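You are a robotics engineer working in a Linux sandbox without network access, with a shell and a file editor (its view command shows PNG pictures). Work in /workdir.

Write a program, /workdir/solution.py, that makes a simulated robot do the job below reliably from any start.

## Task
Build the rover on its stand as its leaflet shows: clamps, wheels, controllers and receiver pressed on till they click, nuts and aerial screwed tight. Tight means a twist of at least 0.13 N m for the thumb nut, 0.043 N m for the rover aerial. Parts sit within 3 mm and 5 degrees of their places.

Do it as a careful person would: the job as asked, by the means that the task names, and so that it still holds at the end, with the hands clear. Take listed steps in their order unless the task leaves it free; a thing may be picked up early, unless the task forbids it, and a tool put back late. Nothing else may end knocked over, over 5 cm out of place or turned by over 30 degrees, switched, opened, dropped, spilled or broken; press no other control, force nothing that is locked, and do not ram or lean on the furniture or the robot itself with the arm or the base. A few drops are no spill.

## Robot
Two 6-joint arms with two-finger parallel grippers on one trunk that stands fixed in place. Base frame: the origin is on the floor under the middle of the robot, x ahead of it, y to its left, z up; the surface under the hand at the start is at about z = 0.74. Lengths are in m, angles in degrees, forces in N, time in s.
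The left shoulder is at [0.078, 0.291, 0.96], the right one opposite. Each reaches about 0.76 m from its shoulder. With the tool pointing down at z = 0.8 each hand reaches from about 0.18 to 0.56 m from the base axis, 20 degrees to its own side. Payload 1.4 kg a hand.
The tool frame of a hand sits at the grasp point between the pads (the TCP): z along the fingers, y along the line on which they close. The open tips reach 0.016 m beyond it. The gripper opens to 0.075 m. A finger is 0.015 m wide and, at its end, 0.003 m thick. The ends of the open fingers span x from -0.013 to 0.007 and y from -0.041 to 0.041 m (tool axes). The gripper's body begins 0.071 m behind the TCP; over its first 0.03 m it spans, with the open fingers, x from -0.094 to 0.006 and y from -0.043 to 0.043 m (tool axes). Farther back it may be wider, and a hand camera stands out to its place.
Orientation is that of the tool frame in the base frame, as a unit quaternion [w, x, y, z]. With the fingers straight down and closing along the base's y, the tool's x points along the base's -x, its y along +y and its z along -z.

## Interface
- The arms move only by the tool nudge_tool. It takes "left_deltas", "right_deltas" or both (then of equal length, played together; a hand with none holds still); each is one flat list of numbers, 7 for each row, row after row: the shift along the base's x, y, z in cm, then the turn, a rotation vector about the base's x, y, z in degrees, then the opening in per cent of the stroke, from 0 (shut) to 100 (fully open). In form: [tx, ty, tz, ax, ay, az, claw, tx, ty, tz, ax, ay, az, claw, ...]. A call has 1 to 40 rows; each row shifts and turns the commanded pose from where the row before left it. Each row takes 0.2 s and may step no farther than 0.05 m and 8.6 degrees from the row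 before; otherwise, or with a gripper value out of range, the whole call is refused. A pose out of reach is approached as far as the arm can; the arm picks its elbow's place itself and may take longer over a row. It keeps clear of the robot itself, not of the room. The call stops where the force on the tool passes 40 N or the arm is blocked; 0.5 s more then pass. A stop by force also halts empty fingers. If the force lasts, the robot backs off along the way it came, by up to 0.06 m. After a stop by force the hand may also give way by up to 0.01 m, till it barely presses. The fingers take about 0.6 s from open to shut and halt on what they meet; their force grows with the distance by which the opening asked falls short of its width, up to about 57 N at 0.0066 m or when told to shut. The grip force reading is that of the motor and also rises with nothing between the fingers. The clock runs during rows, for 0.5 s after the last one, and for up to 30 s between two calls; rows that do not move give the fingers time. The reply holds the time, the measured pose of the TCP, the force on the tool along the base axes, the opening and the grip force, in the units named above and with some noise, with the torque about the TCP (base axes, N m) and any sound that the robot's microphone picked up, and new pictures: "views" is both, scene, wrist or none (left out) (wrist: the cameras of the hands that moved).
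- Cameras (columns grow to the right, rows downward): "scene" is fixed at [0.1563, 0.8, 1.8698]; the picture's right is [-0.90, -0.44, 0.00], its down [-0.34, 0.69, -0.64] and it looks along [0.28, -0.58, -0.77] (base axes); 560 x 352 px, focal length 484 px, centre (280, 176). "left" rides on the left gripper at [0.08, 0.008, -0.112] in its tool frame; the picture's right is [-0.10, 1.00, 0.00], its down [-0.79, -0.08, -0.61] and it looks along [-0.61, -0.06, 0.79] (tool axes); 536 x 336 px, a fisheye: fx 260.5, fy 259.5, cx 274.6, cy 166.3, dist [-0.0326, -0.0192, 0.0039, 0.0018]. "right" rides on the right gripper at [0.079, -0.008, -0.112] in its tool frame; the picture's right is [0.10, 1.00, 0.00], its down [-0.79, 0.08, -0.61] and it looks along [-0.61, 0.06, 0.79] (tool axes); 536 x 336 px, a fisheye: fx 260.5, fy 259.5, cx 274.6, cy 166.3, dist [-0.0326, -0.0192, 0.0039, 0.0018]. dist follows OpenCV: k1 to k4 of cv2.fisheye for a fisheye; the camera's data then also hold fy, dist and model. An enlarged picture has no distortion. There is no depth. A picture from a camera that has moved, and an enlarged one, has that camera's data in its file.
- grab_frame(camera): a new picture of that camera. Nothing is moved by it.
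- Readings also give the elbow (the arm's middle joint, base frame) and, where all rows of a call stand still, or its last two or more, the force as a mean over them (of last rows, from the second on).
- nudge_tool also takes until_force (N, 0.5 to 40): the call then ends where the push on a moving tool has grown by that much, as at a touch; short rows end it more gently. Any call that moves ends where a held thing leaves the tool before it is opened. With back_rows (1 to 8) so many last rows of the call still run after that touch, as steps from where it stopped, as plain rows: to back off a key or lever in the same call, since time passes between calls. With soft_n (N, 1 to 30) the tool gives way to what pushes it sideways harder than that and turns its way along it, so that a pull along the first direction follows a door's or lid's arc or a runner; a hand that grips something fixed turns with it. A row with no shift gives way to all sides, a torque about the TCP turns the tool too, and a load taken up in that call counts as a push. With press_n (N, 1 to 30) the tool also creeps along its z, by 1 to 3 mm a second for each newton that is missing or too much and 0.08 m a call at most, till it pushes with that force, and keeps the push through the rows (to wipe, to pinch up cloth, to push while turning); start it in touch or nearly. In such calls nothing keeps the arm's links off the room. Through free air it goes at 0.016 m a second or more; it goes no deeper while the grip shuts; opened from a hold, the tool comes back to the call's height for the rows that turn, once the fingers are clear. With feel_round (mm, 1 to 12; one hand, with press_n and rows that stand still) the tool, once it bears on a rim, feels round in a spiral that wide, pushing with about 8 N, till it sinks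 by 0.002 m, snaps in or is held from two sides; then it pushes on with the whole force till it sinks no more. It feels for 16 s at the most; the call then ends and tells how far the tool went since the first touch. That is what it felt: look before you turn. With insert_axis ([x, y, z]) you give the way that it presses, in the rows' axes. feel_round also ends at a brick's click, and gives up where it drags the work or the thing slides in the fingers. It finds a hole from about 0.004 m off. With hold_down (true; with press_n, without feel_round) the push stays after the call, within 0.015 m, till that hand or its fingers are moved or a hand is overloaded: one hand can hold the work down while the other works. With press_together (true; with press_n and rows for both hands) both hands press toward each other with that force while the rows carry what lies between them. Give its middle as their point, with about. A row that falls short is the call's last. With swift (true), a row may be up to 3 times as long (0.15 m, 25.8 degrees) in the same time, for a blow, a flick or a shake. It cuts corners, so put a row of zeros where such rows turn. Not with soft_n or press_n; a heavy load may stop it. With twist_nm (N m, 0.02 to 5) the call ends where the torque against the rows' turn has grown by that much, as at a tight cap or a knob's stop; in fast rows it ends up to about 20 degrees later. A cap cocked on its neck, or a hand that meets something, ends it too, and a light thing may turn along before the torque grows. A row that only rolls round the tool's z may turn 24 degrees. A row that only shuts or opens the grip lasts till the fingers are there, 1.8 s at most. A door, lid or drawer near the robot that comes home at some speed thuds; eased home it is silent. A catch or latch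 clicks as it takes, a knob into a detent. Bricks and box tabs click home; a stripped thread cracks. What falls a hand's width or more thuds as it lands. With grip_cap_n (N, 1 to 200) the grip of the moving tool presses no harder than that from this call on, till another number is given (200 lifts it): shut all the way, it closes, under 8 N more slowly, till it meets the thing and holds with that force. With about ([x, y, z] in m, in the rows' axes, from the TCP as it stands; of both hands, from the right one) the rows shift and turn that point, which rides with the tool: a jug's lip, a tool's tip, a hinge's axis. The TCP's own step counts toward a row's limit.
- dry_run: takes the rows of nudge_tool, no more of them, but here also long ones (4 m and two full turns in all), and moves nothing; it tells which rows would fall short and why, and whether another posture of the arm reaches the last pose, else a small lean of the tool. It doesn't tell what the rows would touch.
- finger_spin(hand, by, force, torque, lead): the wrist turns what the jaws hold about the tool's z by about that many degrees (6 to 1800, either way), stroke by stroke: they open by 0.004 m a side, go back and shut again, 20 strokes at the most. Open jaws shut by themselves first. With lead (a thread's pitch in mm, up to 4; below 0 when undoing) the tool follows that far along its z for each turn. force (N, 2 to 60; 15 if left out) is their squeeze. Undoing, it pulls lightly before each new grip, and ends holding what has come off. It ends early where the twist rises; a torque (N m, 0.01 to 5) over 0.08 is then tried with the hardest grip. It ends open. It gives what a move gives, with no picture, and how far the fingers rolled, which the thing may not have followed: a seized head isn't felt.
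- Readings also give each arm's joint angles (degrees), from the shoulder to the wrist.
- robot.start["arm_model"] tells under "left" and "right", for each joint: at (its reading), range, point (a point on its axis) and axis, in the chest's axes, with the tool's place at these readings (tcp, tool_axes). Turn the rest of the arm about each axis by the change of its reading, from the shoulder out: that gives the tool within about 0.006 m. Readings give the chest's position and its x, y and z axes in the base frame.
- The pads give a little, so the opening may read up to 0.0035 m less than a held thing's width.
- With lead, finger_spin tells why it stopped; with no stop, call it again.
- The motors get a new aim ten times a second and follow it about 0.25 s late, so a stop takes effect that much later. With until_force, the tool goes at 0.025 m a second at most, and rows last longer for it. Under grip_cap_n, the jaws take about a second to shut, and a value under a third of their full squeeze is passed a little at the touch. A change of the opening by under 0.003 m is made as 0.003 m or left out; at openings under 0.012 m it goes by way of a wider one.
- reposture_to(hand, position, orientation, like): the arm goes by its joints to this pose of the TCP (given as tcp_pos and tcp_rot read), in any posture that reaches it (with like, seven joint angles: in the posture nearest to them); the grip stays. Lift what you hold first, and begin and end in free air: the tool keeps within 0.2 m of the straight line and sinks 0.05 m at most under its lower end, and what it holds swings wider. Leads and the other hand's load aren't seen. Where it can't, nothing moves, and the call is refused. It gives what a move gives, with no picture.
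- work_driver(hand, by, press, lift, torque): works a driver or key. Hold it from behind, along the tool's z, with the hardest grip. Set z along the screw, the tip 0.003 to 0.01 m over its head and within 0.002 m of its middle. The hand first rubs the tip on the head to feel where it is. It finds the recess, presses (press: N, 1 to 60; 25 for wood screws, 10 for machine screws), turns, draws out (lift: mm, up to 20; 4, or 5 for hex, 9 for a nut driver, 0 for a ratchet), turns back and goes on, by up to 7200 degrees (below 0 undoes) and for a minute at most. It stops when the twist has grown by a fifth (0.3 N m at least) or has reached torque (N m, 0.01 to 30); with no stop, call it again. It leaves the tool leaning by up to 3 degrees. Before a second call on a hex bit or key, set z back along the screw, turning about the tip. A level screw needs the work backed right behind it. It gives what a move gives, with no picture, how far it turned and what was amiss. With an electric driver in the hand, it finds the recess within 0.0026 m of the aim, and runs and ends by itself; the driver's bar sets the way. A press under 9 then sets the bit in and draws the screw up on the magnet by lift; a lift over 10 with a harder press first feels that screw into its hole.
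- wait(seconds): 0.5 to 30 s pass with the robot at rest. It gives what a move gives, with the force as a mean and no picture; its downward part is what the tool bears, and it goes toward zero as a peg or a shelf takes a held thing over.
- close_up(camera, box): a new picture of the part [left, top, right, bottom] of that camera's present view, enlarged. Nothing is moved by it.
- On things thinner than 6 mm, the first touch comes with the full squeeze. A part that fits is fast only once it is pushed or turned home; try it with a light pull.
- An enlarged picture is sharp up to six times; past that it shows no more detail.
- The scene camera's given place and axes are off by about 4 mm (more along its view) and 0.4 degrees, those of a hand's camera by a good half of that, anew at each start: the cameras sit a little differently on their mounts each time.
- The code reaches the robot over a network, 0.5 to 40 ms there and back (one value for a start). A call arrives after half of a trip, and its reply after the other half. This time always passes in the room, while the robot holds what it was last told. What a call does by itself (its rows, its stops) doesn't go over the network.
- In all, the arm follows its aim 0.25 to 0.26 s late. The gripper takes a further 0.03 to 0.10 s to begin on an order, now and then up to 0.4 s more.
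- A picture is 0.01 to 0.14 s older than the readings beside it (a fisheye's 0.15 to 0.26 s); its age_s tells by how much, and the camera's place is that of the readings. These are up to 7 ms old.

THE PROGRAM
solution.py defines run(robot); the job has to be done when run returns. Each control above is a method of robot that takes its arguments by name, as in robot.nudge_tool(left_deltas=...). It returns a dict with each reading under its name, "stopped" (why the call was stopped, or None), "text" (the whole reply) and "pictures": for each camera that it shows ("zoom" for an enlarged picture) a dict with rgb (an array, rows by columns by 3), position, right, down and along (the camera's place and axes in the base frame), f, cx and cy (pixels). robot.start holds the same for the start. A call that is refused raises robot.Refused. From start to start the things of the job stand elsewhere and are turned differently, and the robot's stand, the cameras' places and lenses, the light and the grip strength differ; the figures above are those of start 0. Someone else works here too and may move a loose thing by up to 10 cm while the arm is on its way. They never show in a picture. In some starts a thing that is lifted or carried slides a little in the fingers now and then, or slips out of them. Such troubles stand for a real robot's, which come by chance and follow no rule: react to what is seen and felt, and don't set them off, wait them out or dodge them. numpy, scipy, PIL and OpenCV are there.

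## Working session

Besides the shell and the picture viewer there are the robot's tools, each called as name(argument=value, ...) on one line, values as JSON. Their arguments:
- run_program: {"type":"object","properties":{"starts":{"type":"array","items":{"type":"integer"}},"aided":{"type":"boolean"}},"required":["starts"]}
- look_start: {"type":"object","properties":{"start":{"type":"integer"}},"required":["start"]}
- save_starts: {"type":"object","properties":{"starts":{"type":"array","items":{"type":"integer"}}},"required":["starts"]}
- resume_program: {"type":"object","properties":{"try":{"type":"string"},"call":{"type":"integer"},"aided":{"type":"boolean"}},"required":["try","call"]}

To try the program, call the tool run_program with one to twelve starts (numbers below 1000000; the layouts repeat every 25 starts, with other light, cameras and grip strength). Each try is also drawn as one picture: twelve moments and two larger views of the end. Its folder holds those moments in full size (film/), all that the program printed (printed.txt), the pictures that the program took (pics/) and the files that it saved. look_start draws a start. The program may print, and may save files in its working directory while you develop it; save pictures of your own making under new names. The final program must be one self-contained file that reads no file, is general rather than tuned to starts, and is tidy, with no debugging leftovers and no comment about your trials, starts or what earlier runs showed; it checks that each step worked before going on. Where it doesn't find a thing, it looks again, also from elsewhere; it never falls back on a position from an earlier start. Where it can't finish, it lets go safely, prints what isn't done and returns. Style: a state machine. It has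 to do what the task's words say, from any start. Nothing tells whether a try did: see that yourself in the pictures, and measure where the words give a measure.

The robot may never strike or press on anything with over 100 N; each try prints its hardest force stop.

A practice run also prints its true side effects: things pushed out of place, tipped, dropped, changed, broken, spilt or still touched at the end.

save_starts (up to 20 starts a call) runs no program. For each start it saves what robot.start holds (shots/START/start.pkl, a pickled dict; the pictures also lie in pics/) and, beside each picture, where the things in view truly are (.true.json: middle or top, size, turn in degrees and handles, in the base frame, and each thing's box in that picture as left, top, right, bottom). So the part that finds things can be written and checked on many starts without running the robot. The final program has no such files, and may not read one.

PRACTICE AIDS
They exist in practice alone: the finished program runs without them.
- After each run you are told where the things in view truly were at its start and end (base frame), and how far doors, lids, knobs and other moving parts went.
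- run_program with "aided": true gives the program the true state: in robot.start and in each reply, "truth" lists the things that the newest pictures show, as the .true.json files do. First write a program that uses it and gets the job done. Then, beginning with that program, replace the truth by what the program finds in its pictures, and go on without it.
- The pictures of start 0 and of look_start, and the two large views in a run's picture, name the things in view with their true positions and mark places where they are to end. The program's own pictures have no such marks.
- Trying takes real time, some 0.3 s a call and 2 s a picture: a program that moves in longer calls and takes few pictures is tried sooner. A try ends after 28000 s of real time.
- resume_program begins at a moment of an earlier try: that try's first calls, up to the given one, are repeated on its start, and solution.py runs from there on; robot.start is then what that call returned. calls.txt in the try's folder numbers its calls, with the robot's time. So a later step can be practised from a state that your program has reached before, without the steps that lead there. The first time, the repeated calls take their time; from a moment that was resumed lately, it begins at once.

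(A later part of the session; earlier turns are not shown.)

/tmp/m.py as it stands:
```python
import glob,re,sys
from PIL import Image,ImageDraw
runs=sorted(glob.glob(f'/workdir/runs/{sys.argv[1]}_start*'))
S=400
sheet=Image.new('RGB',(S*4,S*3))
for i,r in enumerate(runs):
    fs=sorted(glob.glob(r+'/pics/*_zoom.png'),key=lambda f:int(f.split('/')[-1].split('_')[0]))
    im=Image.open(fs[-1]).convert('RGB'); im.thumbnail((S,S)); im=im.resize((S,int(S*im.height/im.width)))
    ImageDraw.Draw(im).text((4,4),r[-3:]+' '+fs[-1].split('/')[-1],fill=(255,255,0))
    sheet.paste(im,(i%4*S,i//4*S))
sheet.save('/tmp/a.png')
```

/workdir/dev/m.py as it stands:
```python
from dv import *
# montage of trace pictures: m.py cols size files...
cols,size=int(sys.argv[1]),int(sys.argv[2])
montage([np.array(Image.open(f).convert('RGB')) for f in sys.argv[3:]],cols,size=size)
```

run_program(starts=[324,325,326,327,328,329,330,331,332,333])

```text
start 324: the program ran to its end; ended at 2464 s after 1440 calls; force stops 0; side effects: none; picture: runs/041_start324/film.png
truly, at the start (base frame, m): gear motor middle [0.484, 0.206, 0.75], turned 71.0 degrees; gear motor middle [0.587, -0.142, 0.75], turned 59.0 degrees; gear motor middle [0.632, 0.132, 0.75], turned 104.0 degrees; gear motor middle [0.514, -0.117, 0.75], turned 82.0 degrees; rover battery middle [0.447, 0.118, 0.749], turned -148.0 degrees; rover deck middle [0.501, -0.465, 0.747], turned 21.0 degrees; rover wheel middle [0.504, 0.292, 0.772], turned 122.0 degrees; rover wheel middle [0.5, -0.239, 0.772], turned 107.0 degrees; rover wheel middle [0.497, 0.343, 0.772], turned 122.0 degrees; rover wheel middle [0.501, -0.291, 0.772], turned 107.0 degrees; motor clamp middle [0.783, 0.326, 0.748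], turned -177.0 degrees; thumb nut middle [0.334, 0.152, 0.746], turned -65.0 degrees; motor clamp middle [0.684, -0.309, 0.748], turned 167.0 degrees; thumb nut middle [0.306, -0.076, 0.746], turned -89.0 degrees; motor controller middle [0.782, -0.326, 0.748], turned -171.0 degrees; motor controller middle [0.552, 0.159, 0.748], turned 125.0 degrees
truly, at the end (base frame, m): gear motor middle [0.488, 0.061, 0.783], turned 91.0 degrees; gear motor middle [0.612, -0.01, 0.783], turned 88.0 degrees; gear motor middle [0.612, 0.06, 0.783], turned 90.0 degrees; gear motor middle [0.488, -0.009, 0.783], turned 88.0 degrees; rover battery middle [0.55, 0.026, 0.782], turned -91.0 degrees; rover deck middle [0.549, 0.025, 0.813], turned -91.0 degrees; rover wheel middle [0.613, 0.088, 0.783], turned 179.0 degrees; rover wheel middle [0.612, -0.038, 0.783], turned 0.0 degrees; rover wheel middle [0.488, 0.089, 0.783], turned 177.0 degrees; rover wheel middle [0.487, -0.037, 0.783], turned 179.0 degrees; motor clamp middle [0.488, 0.026, 0.792], turned 90.0 degrees; thumb nut middle [0.507, 0.026, 0.815], turned -170.0 degrees; motor clamp middle [0.612, 0.025, 0.792], turned 89.0 degrees; thumb nut middle [0.594, 0.025, 0.815], turned 20.0 degrees; motor controller middle [0.533, 0.025, 0.818], turned -91.0 degrees; motor controller middle [0.565, 0.025, 0.818], turned 89.0 degrees
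The motor is in its place.
Setback: the right arm stopped in row 9 (right hand): the held thing left the tool; the commanded pose is now the measured one
The motor is in its place.
The motor is in its place.
The motor is in its place.
The clamp is in its place.
The clamp is in its place.
The wheel is in its place.
The wheel is in its place.
The wheel is in its place.
The wheel is in its place.
The battery is in its place.
The deck is in its place.
The nut is in its place.
The nut is in its place.
The controller is in its place.
Setback: the controller does not go into its seat
The controller is in its place.
The receiver is in its place.
The aerial is in its place.
The rover is built.

start 325: the program ran to its end; ended at 2018 s after 1216 calls; force stops 0; side effects: none; picture: runs/041_start325/film.png
truly, at the start (base frame, m): gear motor middle [0.42, 0.017, 0.75], turned 115.0 degrees; gear motor middle [0.437, -0.166, 0.75], turned 77.0 degrees; gear motor middle [0.495, 0.072, 0.75], turned 111.0 degrees; gear motor middle [0.53, -0.283, 0.75], turned 72.0 degrees; rover battery middle [0.337, 0.133, 0.749], turned 116.0 degrees; rover deck middle [0.735, -0.522, 0.747], turned -112.0 degrees; rover wheel middle [0.557, 0.202, 0.772], turned 106.0 degrees; rover wheel middle [0.552, -0.353, 0.772], turned 105.0 degrees; rover wheel middle [0.564, 0.254, 0.772], turned 106.0 degrees; rover wheel middle [0.552, -0.405, 0.772], turned 105.0 degrees; motor clamp middle [0.69, 0.186, 0.753], turned 155.0 degrees; thumb nut middle [0.476, 0.163, 0.746], turned -152.0 degrees; motor clamp middle [0.687, -0.171, 0.748], turned -167.0 degrees; thumb nut middle [0.356, -0.375, 0.746], turned -65.0 degrees; motor controller middle [0.705, -0.297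, 0.748], turned -41.0 degrees; motor controller middle [0.63, 0.076, 0.748], turned 177.0 degrees
truly, at the end (base frame, m): gear motor middle [0.662, -0.109, 0.783], turned 180.0 degrees; gear motor middle [0.538, -0.11, 0.783], turned 88.0 degrees; gear motor middle [0.538, -0.04, 0.783], turned 92.0 degrees; gear motor middle [0.662, -0.039, 0.783], turned 0.0 degrees; rover battery middle [0.6, -0.075, 0.782], turned 90.0 degrees; rover deck middle [0.599, -0.075, 0.813], turned -90.0 degrees; rover wheel middle [0.662, -0.011, 0.783], turned 179.0 degrees; rover wheel middle [0.538, -0.138, 0.783], turned 1.0 degrees; rover wheel middle [0.538, -0.012, 0.783], turned 179.0 degrees; rover wheel middle [0.662, -0.137, 0.783], turned 0.0 degrees; motor clamp middle [0.538, -0.075, 0.792], turned 90.0 degrees; thumb nut middle [0.643, -0.074, 0.815], turned 159.0 degrees; motor clamp middle [0.662, -0.074, 0.793], turned 90.0 degrees; thumb nut middle [0.556, -0.075, 0.815], turned -119.0 degrees; motor controller middle [0.583, -0.075, 0.818], turned 89.0 degrees; motor controller middle [0.615, -0.075, 0.818], turned 91.0 degrees
The motor is in its place.
The motor is in its place.
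The motor is in its place.
The motor is in its place.
The clamp is in its place.
The clamp is in its place.
The wheel is in its place.
The wheel is in its place.
The wheel is in its place.
The wheel is in its place.
The battery is in its place.
The deck is in its place.
The nut is in its place.
The nut is in its place.
The controller is in its place.
The controller is in its place.
The receiver is in its place.
The aerial is in its place.
The rover is built.

start 326: the program ran to its end; ended at 2283 s after 1478 calls; force stops 0; side effects: none; picture: runs/041_start326/film.png
truly, at the start (base frame, m): gear motor middle [0.467, 0.073, 0.75], turned 119.0 degrees; gear motor middle [0.53, -0.193, 0.75], turned 94.0 degrees; gear motor middle [0.583, 0.169, 0.75], turned 126.0 degrees; gear motor middle [0.686, -0.209, 0.75], turned 80.0 degrees; rover battery middle [0.449, -0.057, 0.749], turned 16.0 degrees; rover deck middle [0.64, -0.509, 0.747], turned 143.0 degrees; rover wheel middle [0.54, 0.243, 0.772], turned 113.0 degrees; rover wheel middle [0.53, -0.311, 0.772], turned 115.0 degrees; rover wheel middle [0.54, 0.295, 0.772], turned 113.0 degrees; rover wheel middle [0.538, -0.362, 0.772], turned 115.0 degrees; motor clamp middle [0.743, 0.216, 0.748], turned -43.0 degrees; thumb nut middle [0.425, 0.236, 0.746], turned 87.0 degrees; motor clamp middle [0.436, -0.195, 0.748], turned -36.0 degrees; thumb nut middle [0.611, -0.23, 0.746], turned 81.0 degrees; motor controller middle [0.53, -0.122, 0.748], turned 26.0 degrees; motor controller middle [0.353, -0.164, 0.748], turned 24.0 degrees
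truly, at the end (base frame, m): gear motor middle [0.663, -0.059, 0.783], turned 180.0 degrees; gear motor middle [0.538, 0.011, 0.783], turned 0.0 degrees; gear motor middle [0.663, 0.01, 0.783], turned 90.0 degrees; gear motor middle [0.538, -0.06, 0.783], turned 90.0 degrees; rover battery middle [0.601, -0.024, 0.782], turned 90.0 degrees; rover deck middle [0.599, -0.025, 0.813], turned -89.0 degrees; rover wheel middle [0.663, 0.039, 0.783], turned 179.0 degrees; rover wheel middle [0.539, -0.088, 0.783], turned 54.0 degrees; rover wheel middle [0.538, 0.039, 0.783], turned 13.0 degrees; rover wheel middle [0.663, -0.088, 0.783], turned 1.0 degrees; motor clamp middle [0.538, -0.025, 0.792], turned 92.0 degrees; thumb nut middle [0.557, -0.025, 0.815], turned -15.0 degrees; motor clamp middle [0.662, -0.024, 0.792], turned 88.0 degrees; thumb nut middle [0.644, -0.024, 0.815], turned 131.0 degrees; motor controller middle [0.584, -0.025, 0.818], turned 90.0 degrees; motor controller middle [0.615, -0.025, 0.818], turned 91.0 degrees
The motor is in its place.
The motor is in its place.
The motor is in its place.
The motor is in its place.
The clamp is in its place.
The clamp is in its place.
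The wheel is in its place.
The wheel is in its place.
The wheel is in its place.
The wheel is in its place.
The battery is in its place.
The deck is in its place.
The nut is in its place.
The nut is in its place.
The controller is in its place.
The controller is in its place.
The receiver is in its place.
The aerial is in its place.
The rover is built.

start 327: the program ran to its end; ended at 2165 s after 1379 calls; force stops 0; side effects: none; picture: runs/041_start327/film.png
truly, at the start (base frame, m): gear motor middle [0.478, 0.09, 0.75], turned 60.0 degrees; gear motor middle [0.463, -0.251, 0.75], turned 81.0 degrees; gear motor middle [0.532, 0.097, 0.75], turned 98.0 degrees; gear motor middle [0.627, -0.216, 0.75], turned 100.0 degrees; rover battery middle [0.474, -0.019, 0.749], turned 60.0 degrees; rover deck middle [0.738, -0.524, 0.747], turned -142.0 degrees; rover wheel middle [0.514, 0.189, 0.772], turned 112.0 degrees; rover wheel middle [0.528, -0.326, 0.772], turned 106.0 degrees; rover wheel middle [0.516, 0.241, 0.772], turned 112.0 degrees; rover wheel middle [0.529, -0.378, 0.772], turned 106.0 degrees; motor clamp middle [0.331, 0.207, 0.748], turned -106.0 degrees; thumb nut middle [0.459, 0.425, 0.746], turned 83.0 degrees; motor clamp middle [0.543, -0.228, 0.748], turned 136.0 degrees; thumb nut middle [0.422, -0.401, 0.746], turned -178.0 degrees; motor controller middle [0.672, 0.099, 0.748], turned 136.0 degrees; motor controller middle [0.709, -0.278, 0.748], turned -32.0 degrees
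truly, at the end (base frame, m): gear motor middle [0.539, -0.11, 0.783], turned -180.0 degrees; gear motor middle [0.663, -0.109, 0.783], turned 91.0 degrees; gear motor middle [0.539, -0.04, 0.783], turned 88.0 degrees; gear motor middle [0.662, -0.04, 0.783], turned -1.0 degrees; rover battery middle [0.601, -0.075, 0.782], turned 90.0 degrees; rover deck middle [0.601, -0.076, 0.813], turned -90.0 degrees; rover wheel middle [0.663, -0.011, 0.783], turned 175.0 degrees; rover wheel middle [0.539, -0.138, 0.783], turned 1.0 degrees; rover wheel middle [0.539, -0.012, 0.783], turned 179.0 degrees; rover wheel middle [0.663, -0.138, 0.783], turned 0.0 degrees; motor clamp middle [0.663, -0.075, 0.792], turned 89.0 degrees; thumb nut middle [0.557, -0.075, 0.815], turned -45.0 degrees; motor clamp middle [0.539, -0.075, 0.792], turned 90.0 degrees; thumb nut middle [0.644, -0.075, 0.815], turned 146.0 degrees; motor controller middle [0.617, -0.076, 0.818], turned 90.0 degrees; motor controller middle [0.585, -0.076, 0.818], turned 90.0 degrees
The motor is in its place.
The motor is in its place.
The motor is in its place.
The motor is in its place.
The clamp is in its place.
The clamp is in its place.
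The wheel is in its place.
The wheel is in its place.
The wheel is in its place.
The wheel is in its place.
The battery is in its place.
The deck is in its place.
The nut is in its place.
The nut is in its place.
The controller is in its place.
The controller is in its place.
The receiver is in its place.
The aerial is in its place.
The rover is built.

start 328: the program ran to its end; ended at 1997 s after 1133 calls; force stops 0; side effects: none; picture: runs/041_start328/film.png
truly, at the start (base frame, m): gear motor middle [0.349, 0.1, 0.75], turned 85.0 degrees; gear motor middle [0.387, -0.129, 0.75], turned 82.0 degrees; gear motor middle [0.531, 0.198, 0.75], turned 92.0 degrees; gear motor middle [0.47, -0.152, 0.75], turned 60.0 degrees; rover battery middle [0.444, -0.048, 0.749], turned -179.0 degrees; rover deck middle [0.492, -0.45, 0.747], turned -154.0 degrees; rover wheel middle [0.617, 0.195, 0.772], turned 136.0 degrees; rover wheel middle [0.483, -0.232, 0.772], turned 104.0 degrees; rover wheel middle [0.597, 0.243, 0.772], turned 136.0 degrees; rover wheel middle [0.48, -0.284, 0.772], turned 104.0 degrees; motor clamp middle [0.442, 0.224, 0.748], turned -145.0 degrees; thumb nut middle [0.412, 0.044, 0.746], turned 41.0 degrees; motor clamp middle [0.579, -0.237, 0.753], turned 98.0 degrees; thumb nut middle [0.671, -0.315, 0.746], turned 86.0 degrees; motor controller middle [0.644, -0.144, 0.748], turned 145.0 degrees; motor controller middle [0.48, 0.115, 0.748], turned -38.0 degrees
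truly, at the end (base frame, m): gear motor middle [0.488, 0.06, 0.783], turned 90.0 degrees; gear motor middle [0.488, -0.009, 0.783], turned 90.0 degrees; gear motor middle [0.613, 0.06, 0.783], turned 89.0 degrees; gear motor middle [0.612, -0.01, 0.783], turned 89.0 degrees; rover battery middle [0.55, 0.025, 0.782], turned 90.0 degrees; rover deck middle [0.55, 0.026, 0.813], turned -90.0 degrees; rover wheel middle [0.489, 0.089, 0.783], turned 178.0 degrees; rover wheel middle [0.612, -0.038, 0.783], turned 0.0 degrees; rover wheel middle [0.613, 0.088, 0.783], turned 179.0 degrees; rover wheel middle [0.488, -0.037, 0.783], turned 0.0 degrees; motor clamp middle [0.488, 0.025, 0.792], turned 90.0 degrees; thumb nut middle [0.594, 0.025, 0.815], turned 115.0 degrees; motor clamp middle [0.612, 0.025, 0.792], turned 90.0 degrees; thumb nut middle [0.507, 0.025, 0.815], turned 144.0 degrees; motor controller middle [0.534, 0.026, 0.818], turned 90.0 degrees; motor controller middle [0.566, 0.026, 0.818], turned -90.0 degrees
The motor is in its place.
The motor is in its place.
The motor is in its place.
The motor is in its place.
The clamp is in its place.
The clamp is in its place.
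The wheel is in its place.
The wheel is in its place.
The wheel is in its place.
The wheel is in its place.
The battery is in its place.
The deck is in its place.
The nut is in its place.
The nut is in its place.
The controller is in its place.
The controller is in its place.
The receiver is in its place.
The aerial is in its place.
The rover is built.

start 329: the program ran to its end; ended at 2230 s after 1306 calls; force stops 1, the hardest at 40 N; side effects: none; picture: runs/041_start329/film.png
truly, at the start (base frame, m): gear motor middle [0.424, 0.116, 0.75], turned 88.0 degrees; gear motor middle [0.574, -0.158, 0.75], turned 83.0 degrees; gear motor middle [0.517, 0.161, 0.75], turned 107.0 degrees; gear motor middle [0.507, -0.172, 0.75], turned 63.0 degrees; rover battery middle [0.622, 0.163, 0.749], turned 60.0 degrees; rover deck middle [0.585, -0.388, 0.747], turned -97.0 degrees; rover wheel middle [0.507, 0.292, 0.772], turned 116.0 degrees; rover wheel middle [0.495, -0.257, 0.772], turned 105.0 degrees; rover wheel middle [0.504, 0.344, 0.772], turned 116.0 degrees; rover wheel middle [0.494, -0.309, 0.772], turned 105.0 degrees; motor clamp middle [0.72, 0.424, 0.748], turned -152.0 degrees; thumb nut middle [0.359, 0.347, 0.746], turned -83.0 degrees; motor clamp middle [0.319, -0.202, 0.748], turned 87.0 degrees; thumb nut middle [0.561, -0.507, 0.746], turned -117.0 degrees; motor controller middle [0.371, -0.354, 0.748], turned 104.0 degrees; motor controller middle [0.659, -0.18, 0.748], turned 118.0 degrees
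truly, at the end (base frame, m): gear motor middle [0.488, 0.061, 0.783], turned 92.0 degrees; gear motor middle [0.611, -0.011, 0.783], turned 86.0 degrees; gear motor middle [0.612, 0.058, 0.783], turned 91.0 degrees; gear motor middle [0.487, -0.008, 0.783], turned 86.0 degrees; rover battery middle [0.55, 0.025, 0.782], turned 89.0 degrees; rover deck middle [0.549, 0.025, 0.813], turned -90.0 degrees; rover wheel middle [0.613, 0.087, 0.783], turned 177.0 degrees; rover wheel middle [0.487, -0.037, 0.783], turned 1.0 degrees; rover wheel middle [0.489, 0.09, 0.783], turned -1.0 degrees; rover wheel middle [0.611, -0.04, 0.783], turned 178.0 degrees; motor clamp middle [0.488, 0.026, 0.792], turned 89.0 degrees; thumb nut middle [0.593, 0.024, 0.815], turned 171.0 degrees; motor clamp middle [0.612, 0.024, 0.792], turned 89.0 degrees; thumb nut middle [0.506, 0.026, 0.815], turned 34.0 degrees; motor controller middle [0.533, 0.025, 0.818], turned -91.0 degrees; motor controller middle [0.565, 0.025, 0.818], turned 90.0 degrees
The motor is in its place.
Setback: the right arm stopped in row 5 (right hand): the force on the tool passed its limit at 40 N (the readings are from after the stop); the commanded pose is now the measured one
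Setback: the motor sits badly in the fingers
The motor is in its place.
The motor is in its place.
The motor is in its place.
The clamp is in its place.
Setback: the clamp does not go into its seat
The clamp is in its place.
The wheel is in its place.
The wheel is in its place.
The wheel is in its place.
The wheel is in its place.
The battery is in its place.
The deck is in its place.
The nut is in its place.
The nut is in its place.
The controller is in its place.
The controller is in its place.
Setback: the hand does not get to the receiver
Setback: the hand does not get to the receiver
The receiver is in its place.
The aerial is in its place.
The rover is built.

start 330: the program ran to its end; ended at 1813 s after 1062 calls; force stops 0; side effects: none; picture: runs/041_start330/film.png
truly, at the start (base frame, m): gear motor middle [0.455, -0.025, 0.75], turned 87.0 degrees; gear motor middle [0.35, -0.228, 0.75], turned 117.0 degrees; gear motor middle [0.523, 0.0, 0.75], turned 75.0 degrees; gear motor middle [0.568, -0.366, 0.75], turned 120.0 degrees; rover battery middle [0.393, -0.072, 0.749], turned -159.0 degrees; rover deck middle [0.432, -0.662, 0.747], turned -30.0 degrees; rover wheel middle [0.478, 0.083, 0.772], turned 111.0 degrees; rover wheel middle [0.542, -0.442, 0.772], turned 97.0 degrees; rover wheel middle [0.48, 0.135, 0.772], turned 111.0 degrees; rover wheel middle [0.534, -0.494, 0.772], turned 97.0 degrees; motor clamp middle [0.67, 0.104, 0.748], turned -85.0 degrees; thumb nut middle [0.579, -0.052, 0.746], turned 51.0 degrees; motor clamp middle [0.659, -0.315, 0.748], turned -163.0 degrees; thumb nut middle [0.455, -0.334, 0.746], turned 85.0 degrees; motor controller middle [0.448, -0.499, 0.748], turned -179.0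 degrees; motor controller middle [0.589, -0.268, 0.748], turned -103.0 degrees
truly, at the end (base frame, m): gear motor middle [0.487, -0.142, 0.783], turned 92.0 degrees; gear motor middle [0.611, -0.139, 0.783], turned -88.0 degrees; gear motor middle [0.489, -0.212, 0.783], turned -90.0 degrees; gear motor middle [0.613, -0.208, 0.783], turned 91.0 degrees; rover battery middle [0.55, -0.175, 0.782], turned 91.0 degrees; rover deck middle [0.549, -0.176, 0.813], turned -89.0 degrees; rover wheel middle [0.61, -0.11, 0.783], turned -179.0 degrees; rover wheel middle [0.614, -0.236, 0.783], turned 2.0 degrees; rover wheel middle [0.487, -0.114, 0.783], turned -179.0 degrees; rover wheel middle [0.49, -0.24, 0.783], turned 3.0 degrees; motor clamp middle [0.488, -0.176, 0.792], turned 91.0 degrees; thumb nut middle [0.507, -0.176, 0.815], turned 42.0 degrees; motor clamp middle [0.612, -0.174, 0.792], turned 91.0 degrees; thumb nut middle [0.594, -0.174, 0.815], turned 29.0 degrees; motor controller middle [0.533, -0.176, 0.818], turned -89.0 degrees; motor controller middle [0.565, -0.176, 0.818], turned -89.0 degrees
The motor is in its place.
The motor is in its place.
The motor is in its place.
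The motor is in its place.
The clamp is in its place.
The clamp is in its place.
The wheel is in its place.
The wheel is in its place.
The wheel is in its place.
The wheel is in its place.
The battery is in its place.
The deck is in its place.
The nut is in its place.
The nut is in its place.
The controller is in its place.
The controller is in its place.
The receiver is in its place.
The aerial is in its place.
The rover is built.

start 331: the program ran to its end; ended at 1787 s after 1029 calls; force stops 0; side effects: none; picture: runs/041_start331/film.png
truly, at the start (base frame, m): gear motor middle [0.351, -0.107, 0.75], turned 74.0 degrees; gear motor middle [0.472, -0.299, 0.75], turned 98.0 degrees; gear motor middle [0.458, -0.051, 0.75], turned 127.0 degrees; gear motor middle [0.575, -0.363, 0.75], turned 84.0 degrees; rover battery middle [0.346, 0.23, 0.749], turned 137.0 degrees; rover deck middle [0.627, -0.612, 0.747], turned -95.0 degrees; rover wheel middle [0.49, 0.093, 0.772], turned 113.0 degrees; rover wheel middle [0.547, -0.445, 0.772], turned 101.0 degrees; rover wheel middle [0.49, 0.145, 0.772], turned 113.0 degrees; rover wheel middle [0.543, -0.497, 0.772], turned 101.0 degrees; motor clamp middle [0.58, -0.071, 0.748], turned -179.0 degrees; thumb nut middle [0.52, 0.008, 0.746], turned -119.0 degrees; motor clamp middle [0.667, -0.226, 0.748], turned 107.0 degrees; thumb nut middle [0.305, -0.379, 0.746], turned 132.0 degrees; motor controller middle [0.403, -0.424, 0.748], turned 4.0 degrees; motor controller middle [0.398, -0.28, 0.748], turned 135.0 degrees
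truly, at the end (base frame, m): gear motor middle [0.488, -0.141, 0.783], turned 93.0 degrees; gear motor middle [0.613, -0.209, 0.783], turned 90.0 degrees; gear motor middle [0.489, -0.211, 0.783], turned 90.0 degrees; rover battery middle [0.55, -0.175, 0.782], turned 91.0 degrees; rover deck middle [0.549, -0.175, 0.813], turned -88.0 degrees; rover wheel middle [0.611, -0.11, 0.783], turned -179.0 degrees; rover wheel middle [0.613, -0.237, 0.783], turned 3.0 degrees; rover wheel middle [0.487, -0.113, 0.783], turned -179.0 degrees; rover wheel middle [0.489, -0.24, 0.783], turned 180.0 degrees; motor clamp middle [0.612, -0.174, 0.792], turned 91.0 degrees; thumb nut middle [0.594, -0.174, 0.815], turned -154.0 degrees; motor clamp middle [0.488, -0.176, 0.792], turned 90.0 degrees; thumb nut middle [0.507, -0.176, 0.815], turned -86.0 degrees; motor controller middle [0.565, -0.175, 0.818], turned 91.0 degrees; motor controller middle [0.533, -0.176, 0.818], turned 92.0 degrees; rover receiver middle [0.477, -0.177, 0.817], turned -89.0 degrees
The motor is in its place.
The motor is in its place.
The motor is in its place.
The motor is in its place.
The clamp is in its place.
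The clamp is in its place.
The wheel is in its place.
The wheel is in its place.
The wheel is in its place.
The wheel is in its place.
The battery is in its place.
The deck is in its place.
The nut is in its place.
The nut is in its place.
The controller is in its place.
The controller is in its place.
The receiver is in its place.
The aerial is in its place.
The rover is built.

start 332: the program ran to its end; ended at 916 s after 528 calls; force stops 0; side effects: none; picture: runs/041_start332/film.png
truly, at the start (base frame, m): gear motor middle [0.308, -0.025, 0.75], turned 72.0 degrees; gear motor middle [0.292, -0.3, 0.75], turned 124.0 degrees; gear motor middle [0.427, -0.009, 0.75], turned 112.0 degrees; gear motor middle [0.454, -0.349, 0.75], turned 92.0 degrees; rover battery middle [0.503, -0.269, 0.749], turned 90.0 degrees; rover deck middle [0.481, -0.652, 0.747], turned -74.0 degrees; rover wheel middle [0.478, 0.083, 0.772], turned 117.0 degrees; rover wheel middle [0.498, -0.493, 0.772], turned 130.0 degrees; rover wheel middle [0.475, 0.135, 0.772], turned 117.0 degrees; rover wheel middle [0.52, -0.54, 0.772], turned 130.0 degrees; motor clamp middle [0.658, 0.218, 0.748], turned -39.0 degrees; thumb nut middle [0.548, 0.264, 0.746], turned 97.0 degrees; motor clamp middle [0.351, -0.39, 0.748], turned -75.0 degrees; thumb nut middle [0.54, -0.345, 0.746], turned -42.0 degrees; motor controller middle [0.422, -0.281, 0.748], turned -155.0 degrees; motor controller middle [0.514, -0.051, 0.748], turned 70.0 degrees
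truly, at the end (base frame, m): gear motor middle [0.438, -0.141, 0.783], turned 32.0 degrees; gear motor middle [0.439, -0.21, 0.783], turned 177.0 degrees; gear motor middle [0.562, -0.139, 0.783], turned 80.0 degrees; gear motor middle [0.563, -0.208, 0.783], turned 177.0 degrees; rover battery middle [0.503, -0.269, 0.749], turned 89.0 degrees; rover deck middle [0.481, -0.652, 0.747], turned -74.0 degrees; rover wheel middle [0.561, -0.111, 0.783], turned 180.0 degrees; rover wheel middle [0.562, -0.261, 0.76], turned 84.0 degrees; rover wheel middle [0.475, 0.131, 0.773], turned 7.0 degrees; rover wheel middle [0.52, -0.541, 0.772], turned 131.0 degrees; motor clamp middle [0.438, -0.176, 0.792], turned 91.0 degrees; thumb nut middle [0.548, 0.264, 0.746], turned 97.0 degrees; motor clamp middle [0.562, -0.174, 0.792], turned 92.0 degrees; thumb nut middle [0.54, -0.345, 0.746], turned -42.0 degrees; motor controller middle [0.363, -0.287, 0.748], turned -164.0 degrees; motor controller middle [0.514, -0.051, 0.748], turned 70.0 degrees
The motor is in its place.
The motor is in its place.
The motor is in its place.
The motor is in its place.
The clamp is in its place.
The clamp is in its place.
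The wheel is in its place.
Not done: wheel, wheel, wheel, battery, deck, nut, nut, controller, controller, receiver, aerial

start 333: the program ran to its end; ended at 3202 s after 1789 calls; force stops 0; side effects: none; picture: runs/041_start333/film.png
truly, at the start (base frame, m): gear motor middle [0.518, 0.025, 0.75], turned 62.0 degrees; gear motor middle [0.523, -0.301, 0.75], turned 94.0 degrees; gear motor middle [0.67, 0.026, 0.75], turned 120.0 degrees; gear motor middle [0.575, -0.267, 0.75], turned 111.0 degrees; rover battery middle [0.687, -0.279, 0.749], turned 83.0 degrees; rover deck middle [0.452, -0.57, 0.747], turned 51.0 degrees; rover wheel middle [0.561, 0.156, 0.772], turned 115.0 degrees; rover wheel middle [0.548, -0.389, 0.772], turned 108.0 degrees; rover wheel middle [0.559, 0.208, 0.772], turned 115.0 degrees; rover wheel middle [0.549, -0.441, 0.772], turned 108.0 degrees; motor clamp middle [0.41, -0.12, 0.748], turned 1.0 degrees; thumb nut middle [0.351, 0.201, 0.746], turned -54.0 degrees; motor clamp middle [0.426, -0.299, 0.748], turned 177.0 degrees; thumb nut middle [0.42, -0.393, 0.746], turned -179.0 degrees; motor controller middle [0.485, -0.214, 0.748], turned 143.0 degrees; motor controller middle [0.735, -0.099, 0.748], turned -59.0 degrees
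truly, at the end (base frame, m): gear motor middle [0.538, -0.092, 0.783], turned 86.0 degrees; gear motor middle [0.661, -0.089, 0.783], turned 1.0 degrees; gear motor middle [0.539, -0.162, 0.783], turned -179.0 degrees; gear motor middle [0.663, -0.158, 0.783], turned 97.0 degrees; rover battery middle [0.6, -0.125, 0.782], turned 91.0 degrees; rover deck middle [0.599, -0.126, 0.813], turned -89.0 degrees; rover wheel middle [0.661, -0.061, 0.783], turned -179.0 degrees; rover wheel middle [0.54, -0.19, 0.783], turned 2.0 degrees; rover wheel middle [0.537, -0.063, 0.783], turned 180.0 degrees; rover wheel middle [0.664, -0.187, 0.783], turned 2.0 degrees; motor clamp middle [0.662, -0.124, 0.792], turned 91.0 degrees; thumb nut middle [0.557, -0.126, 0.815], turned -120.0 degrees; motor clamp middle [0.538, -0.126, 0.792], turned 91.0 degrees; thumb nut middle [0.644, -0.124, 0.815], turned 160.0 degrees; motor controller middle [0.583, -0.126, 0.818], turned 91.0 degrees; motor controller middle [0.615, -0.125, 0.818], turned -88.0 degrees
The motor is in its place.
The motor is in its place.
The motor is in its place.
The motor is in its place.
The clamp is in its place.
The clamp is in its place.
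The wheel is in its place.
The wheel is in its place.
The wheel is in its place.
The wheel is in its place.
The battery is in its place.
The deck is in its place.
The nut is in its place.
The nut is in its place.
The controller is in its place.
The controller is in its place.
Setback: the left arm stopped in row 6 (left hand): the held thing left the tool; the commanded pose is now the measured one
Not done: receiver, aerial
```

```bash
cd /workdir; cmp solution.py /tmp/solution_C.py && echo "final file in place"; timeout 25 python /tmp/m.py 041; tail -3 runs/041_start332/calls.txt
```

```text
final file in place
526 911.1 s nudge_tool
527 911.1 s close_up
528 916.3 s nudge_tool
```

View /workdir/runs/041_start332/film.png

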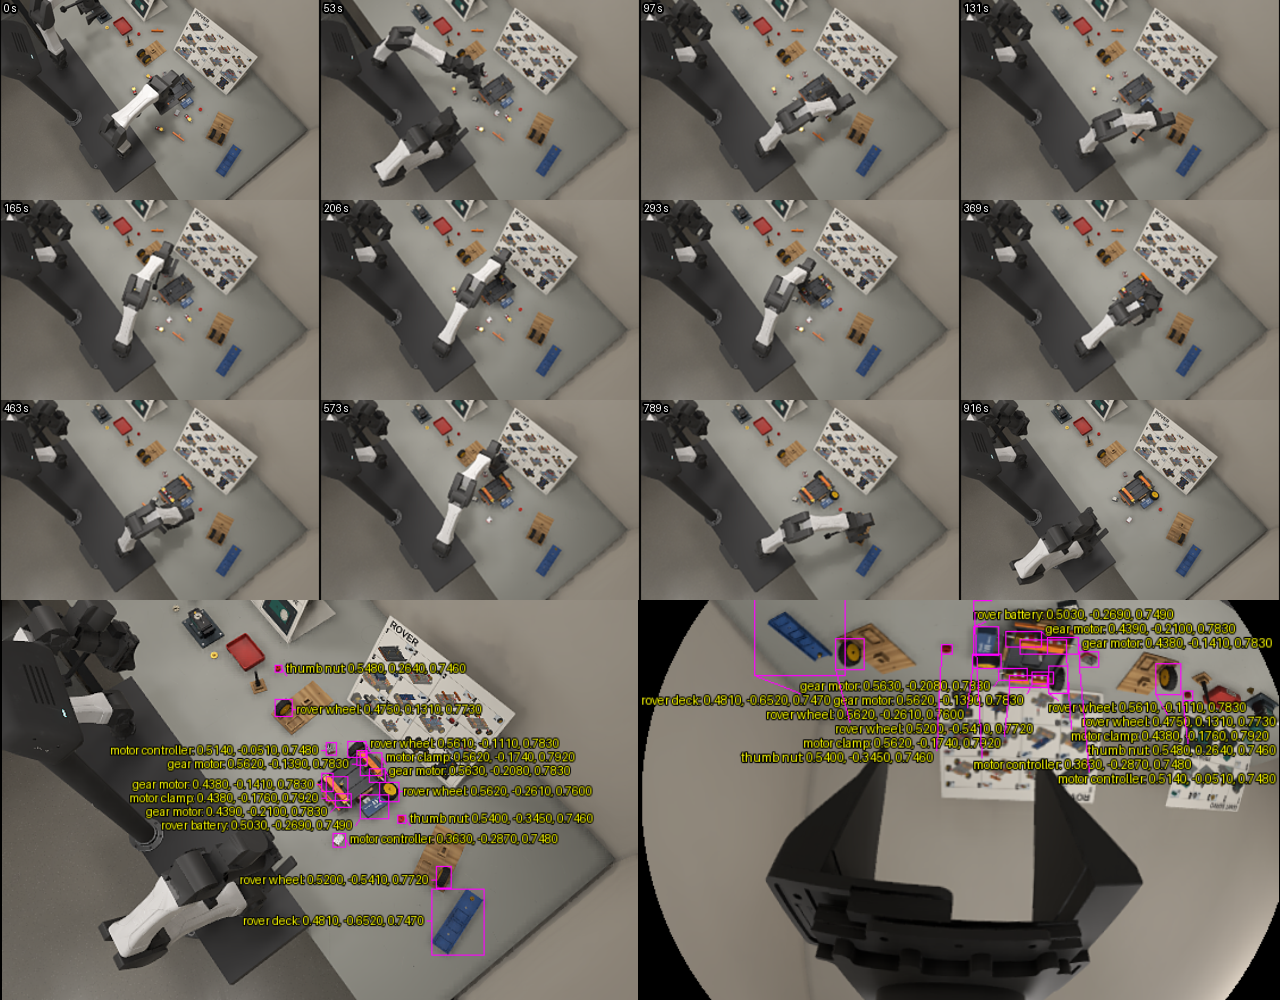

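View /workdir/runs/041_start333/film.png

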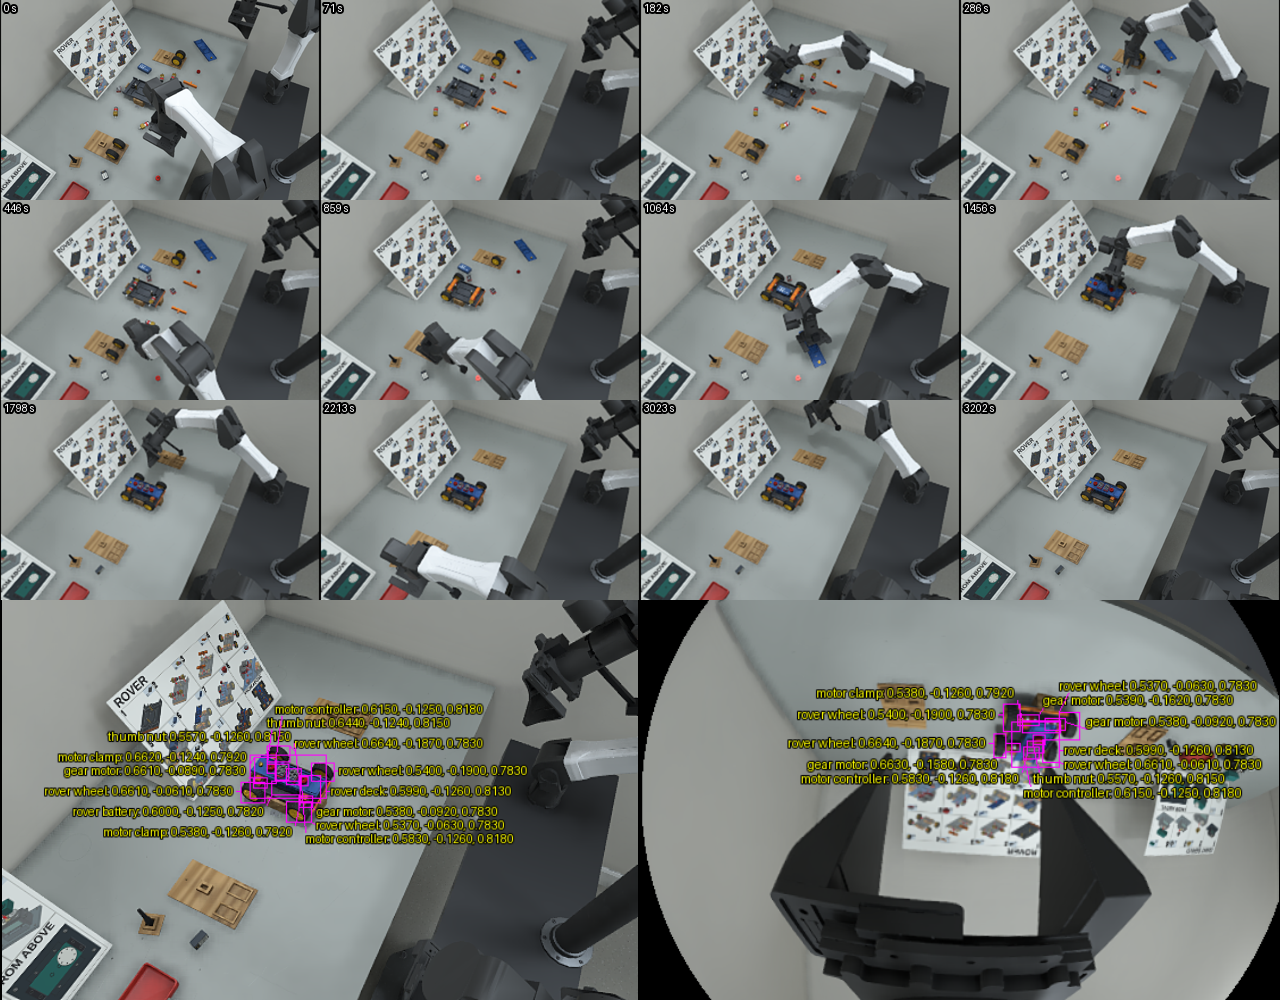

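View /tmp/a.png

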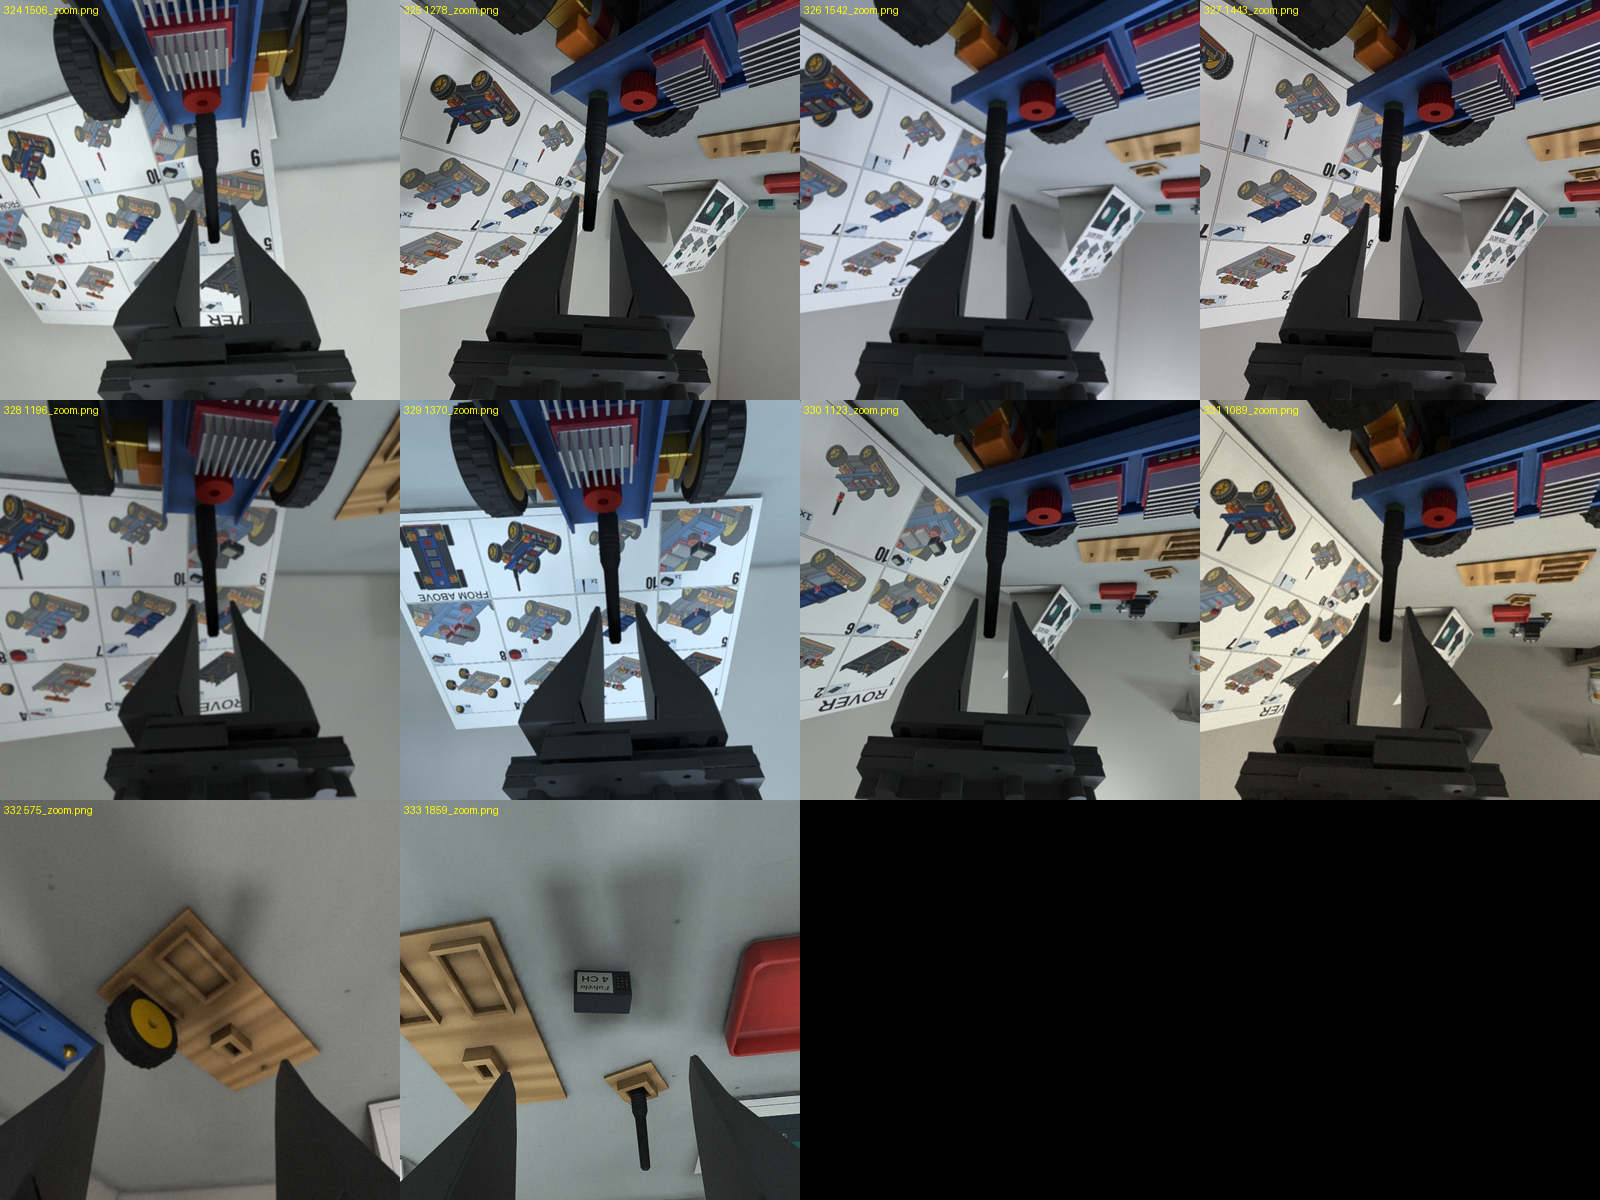

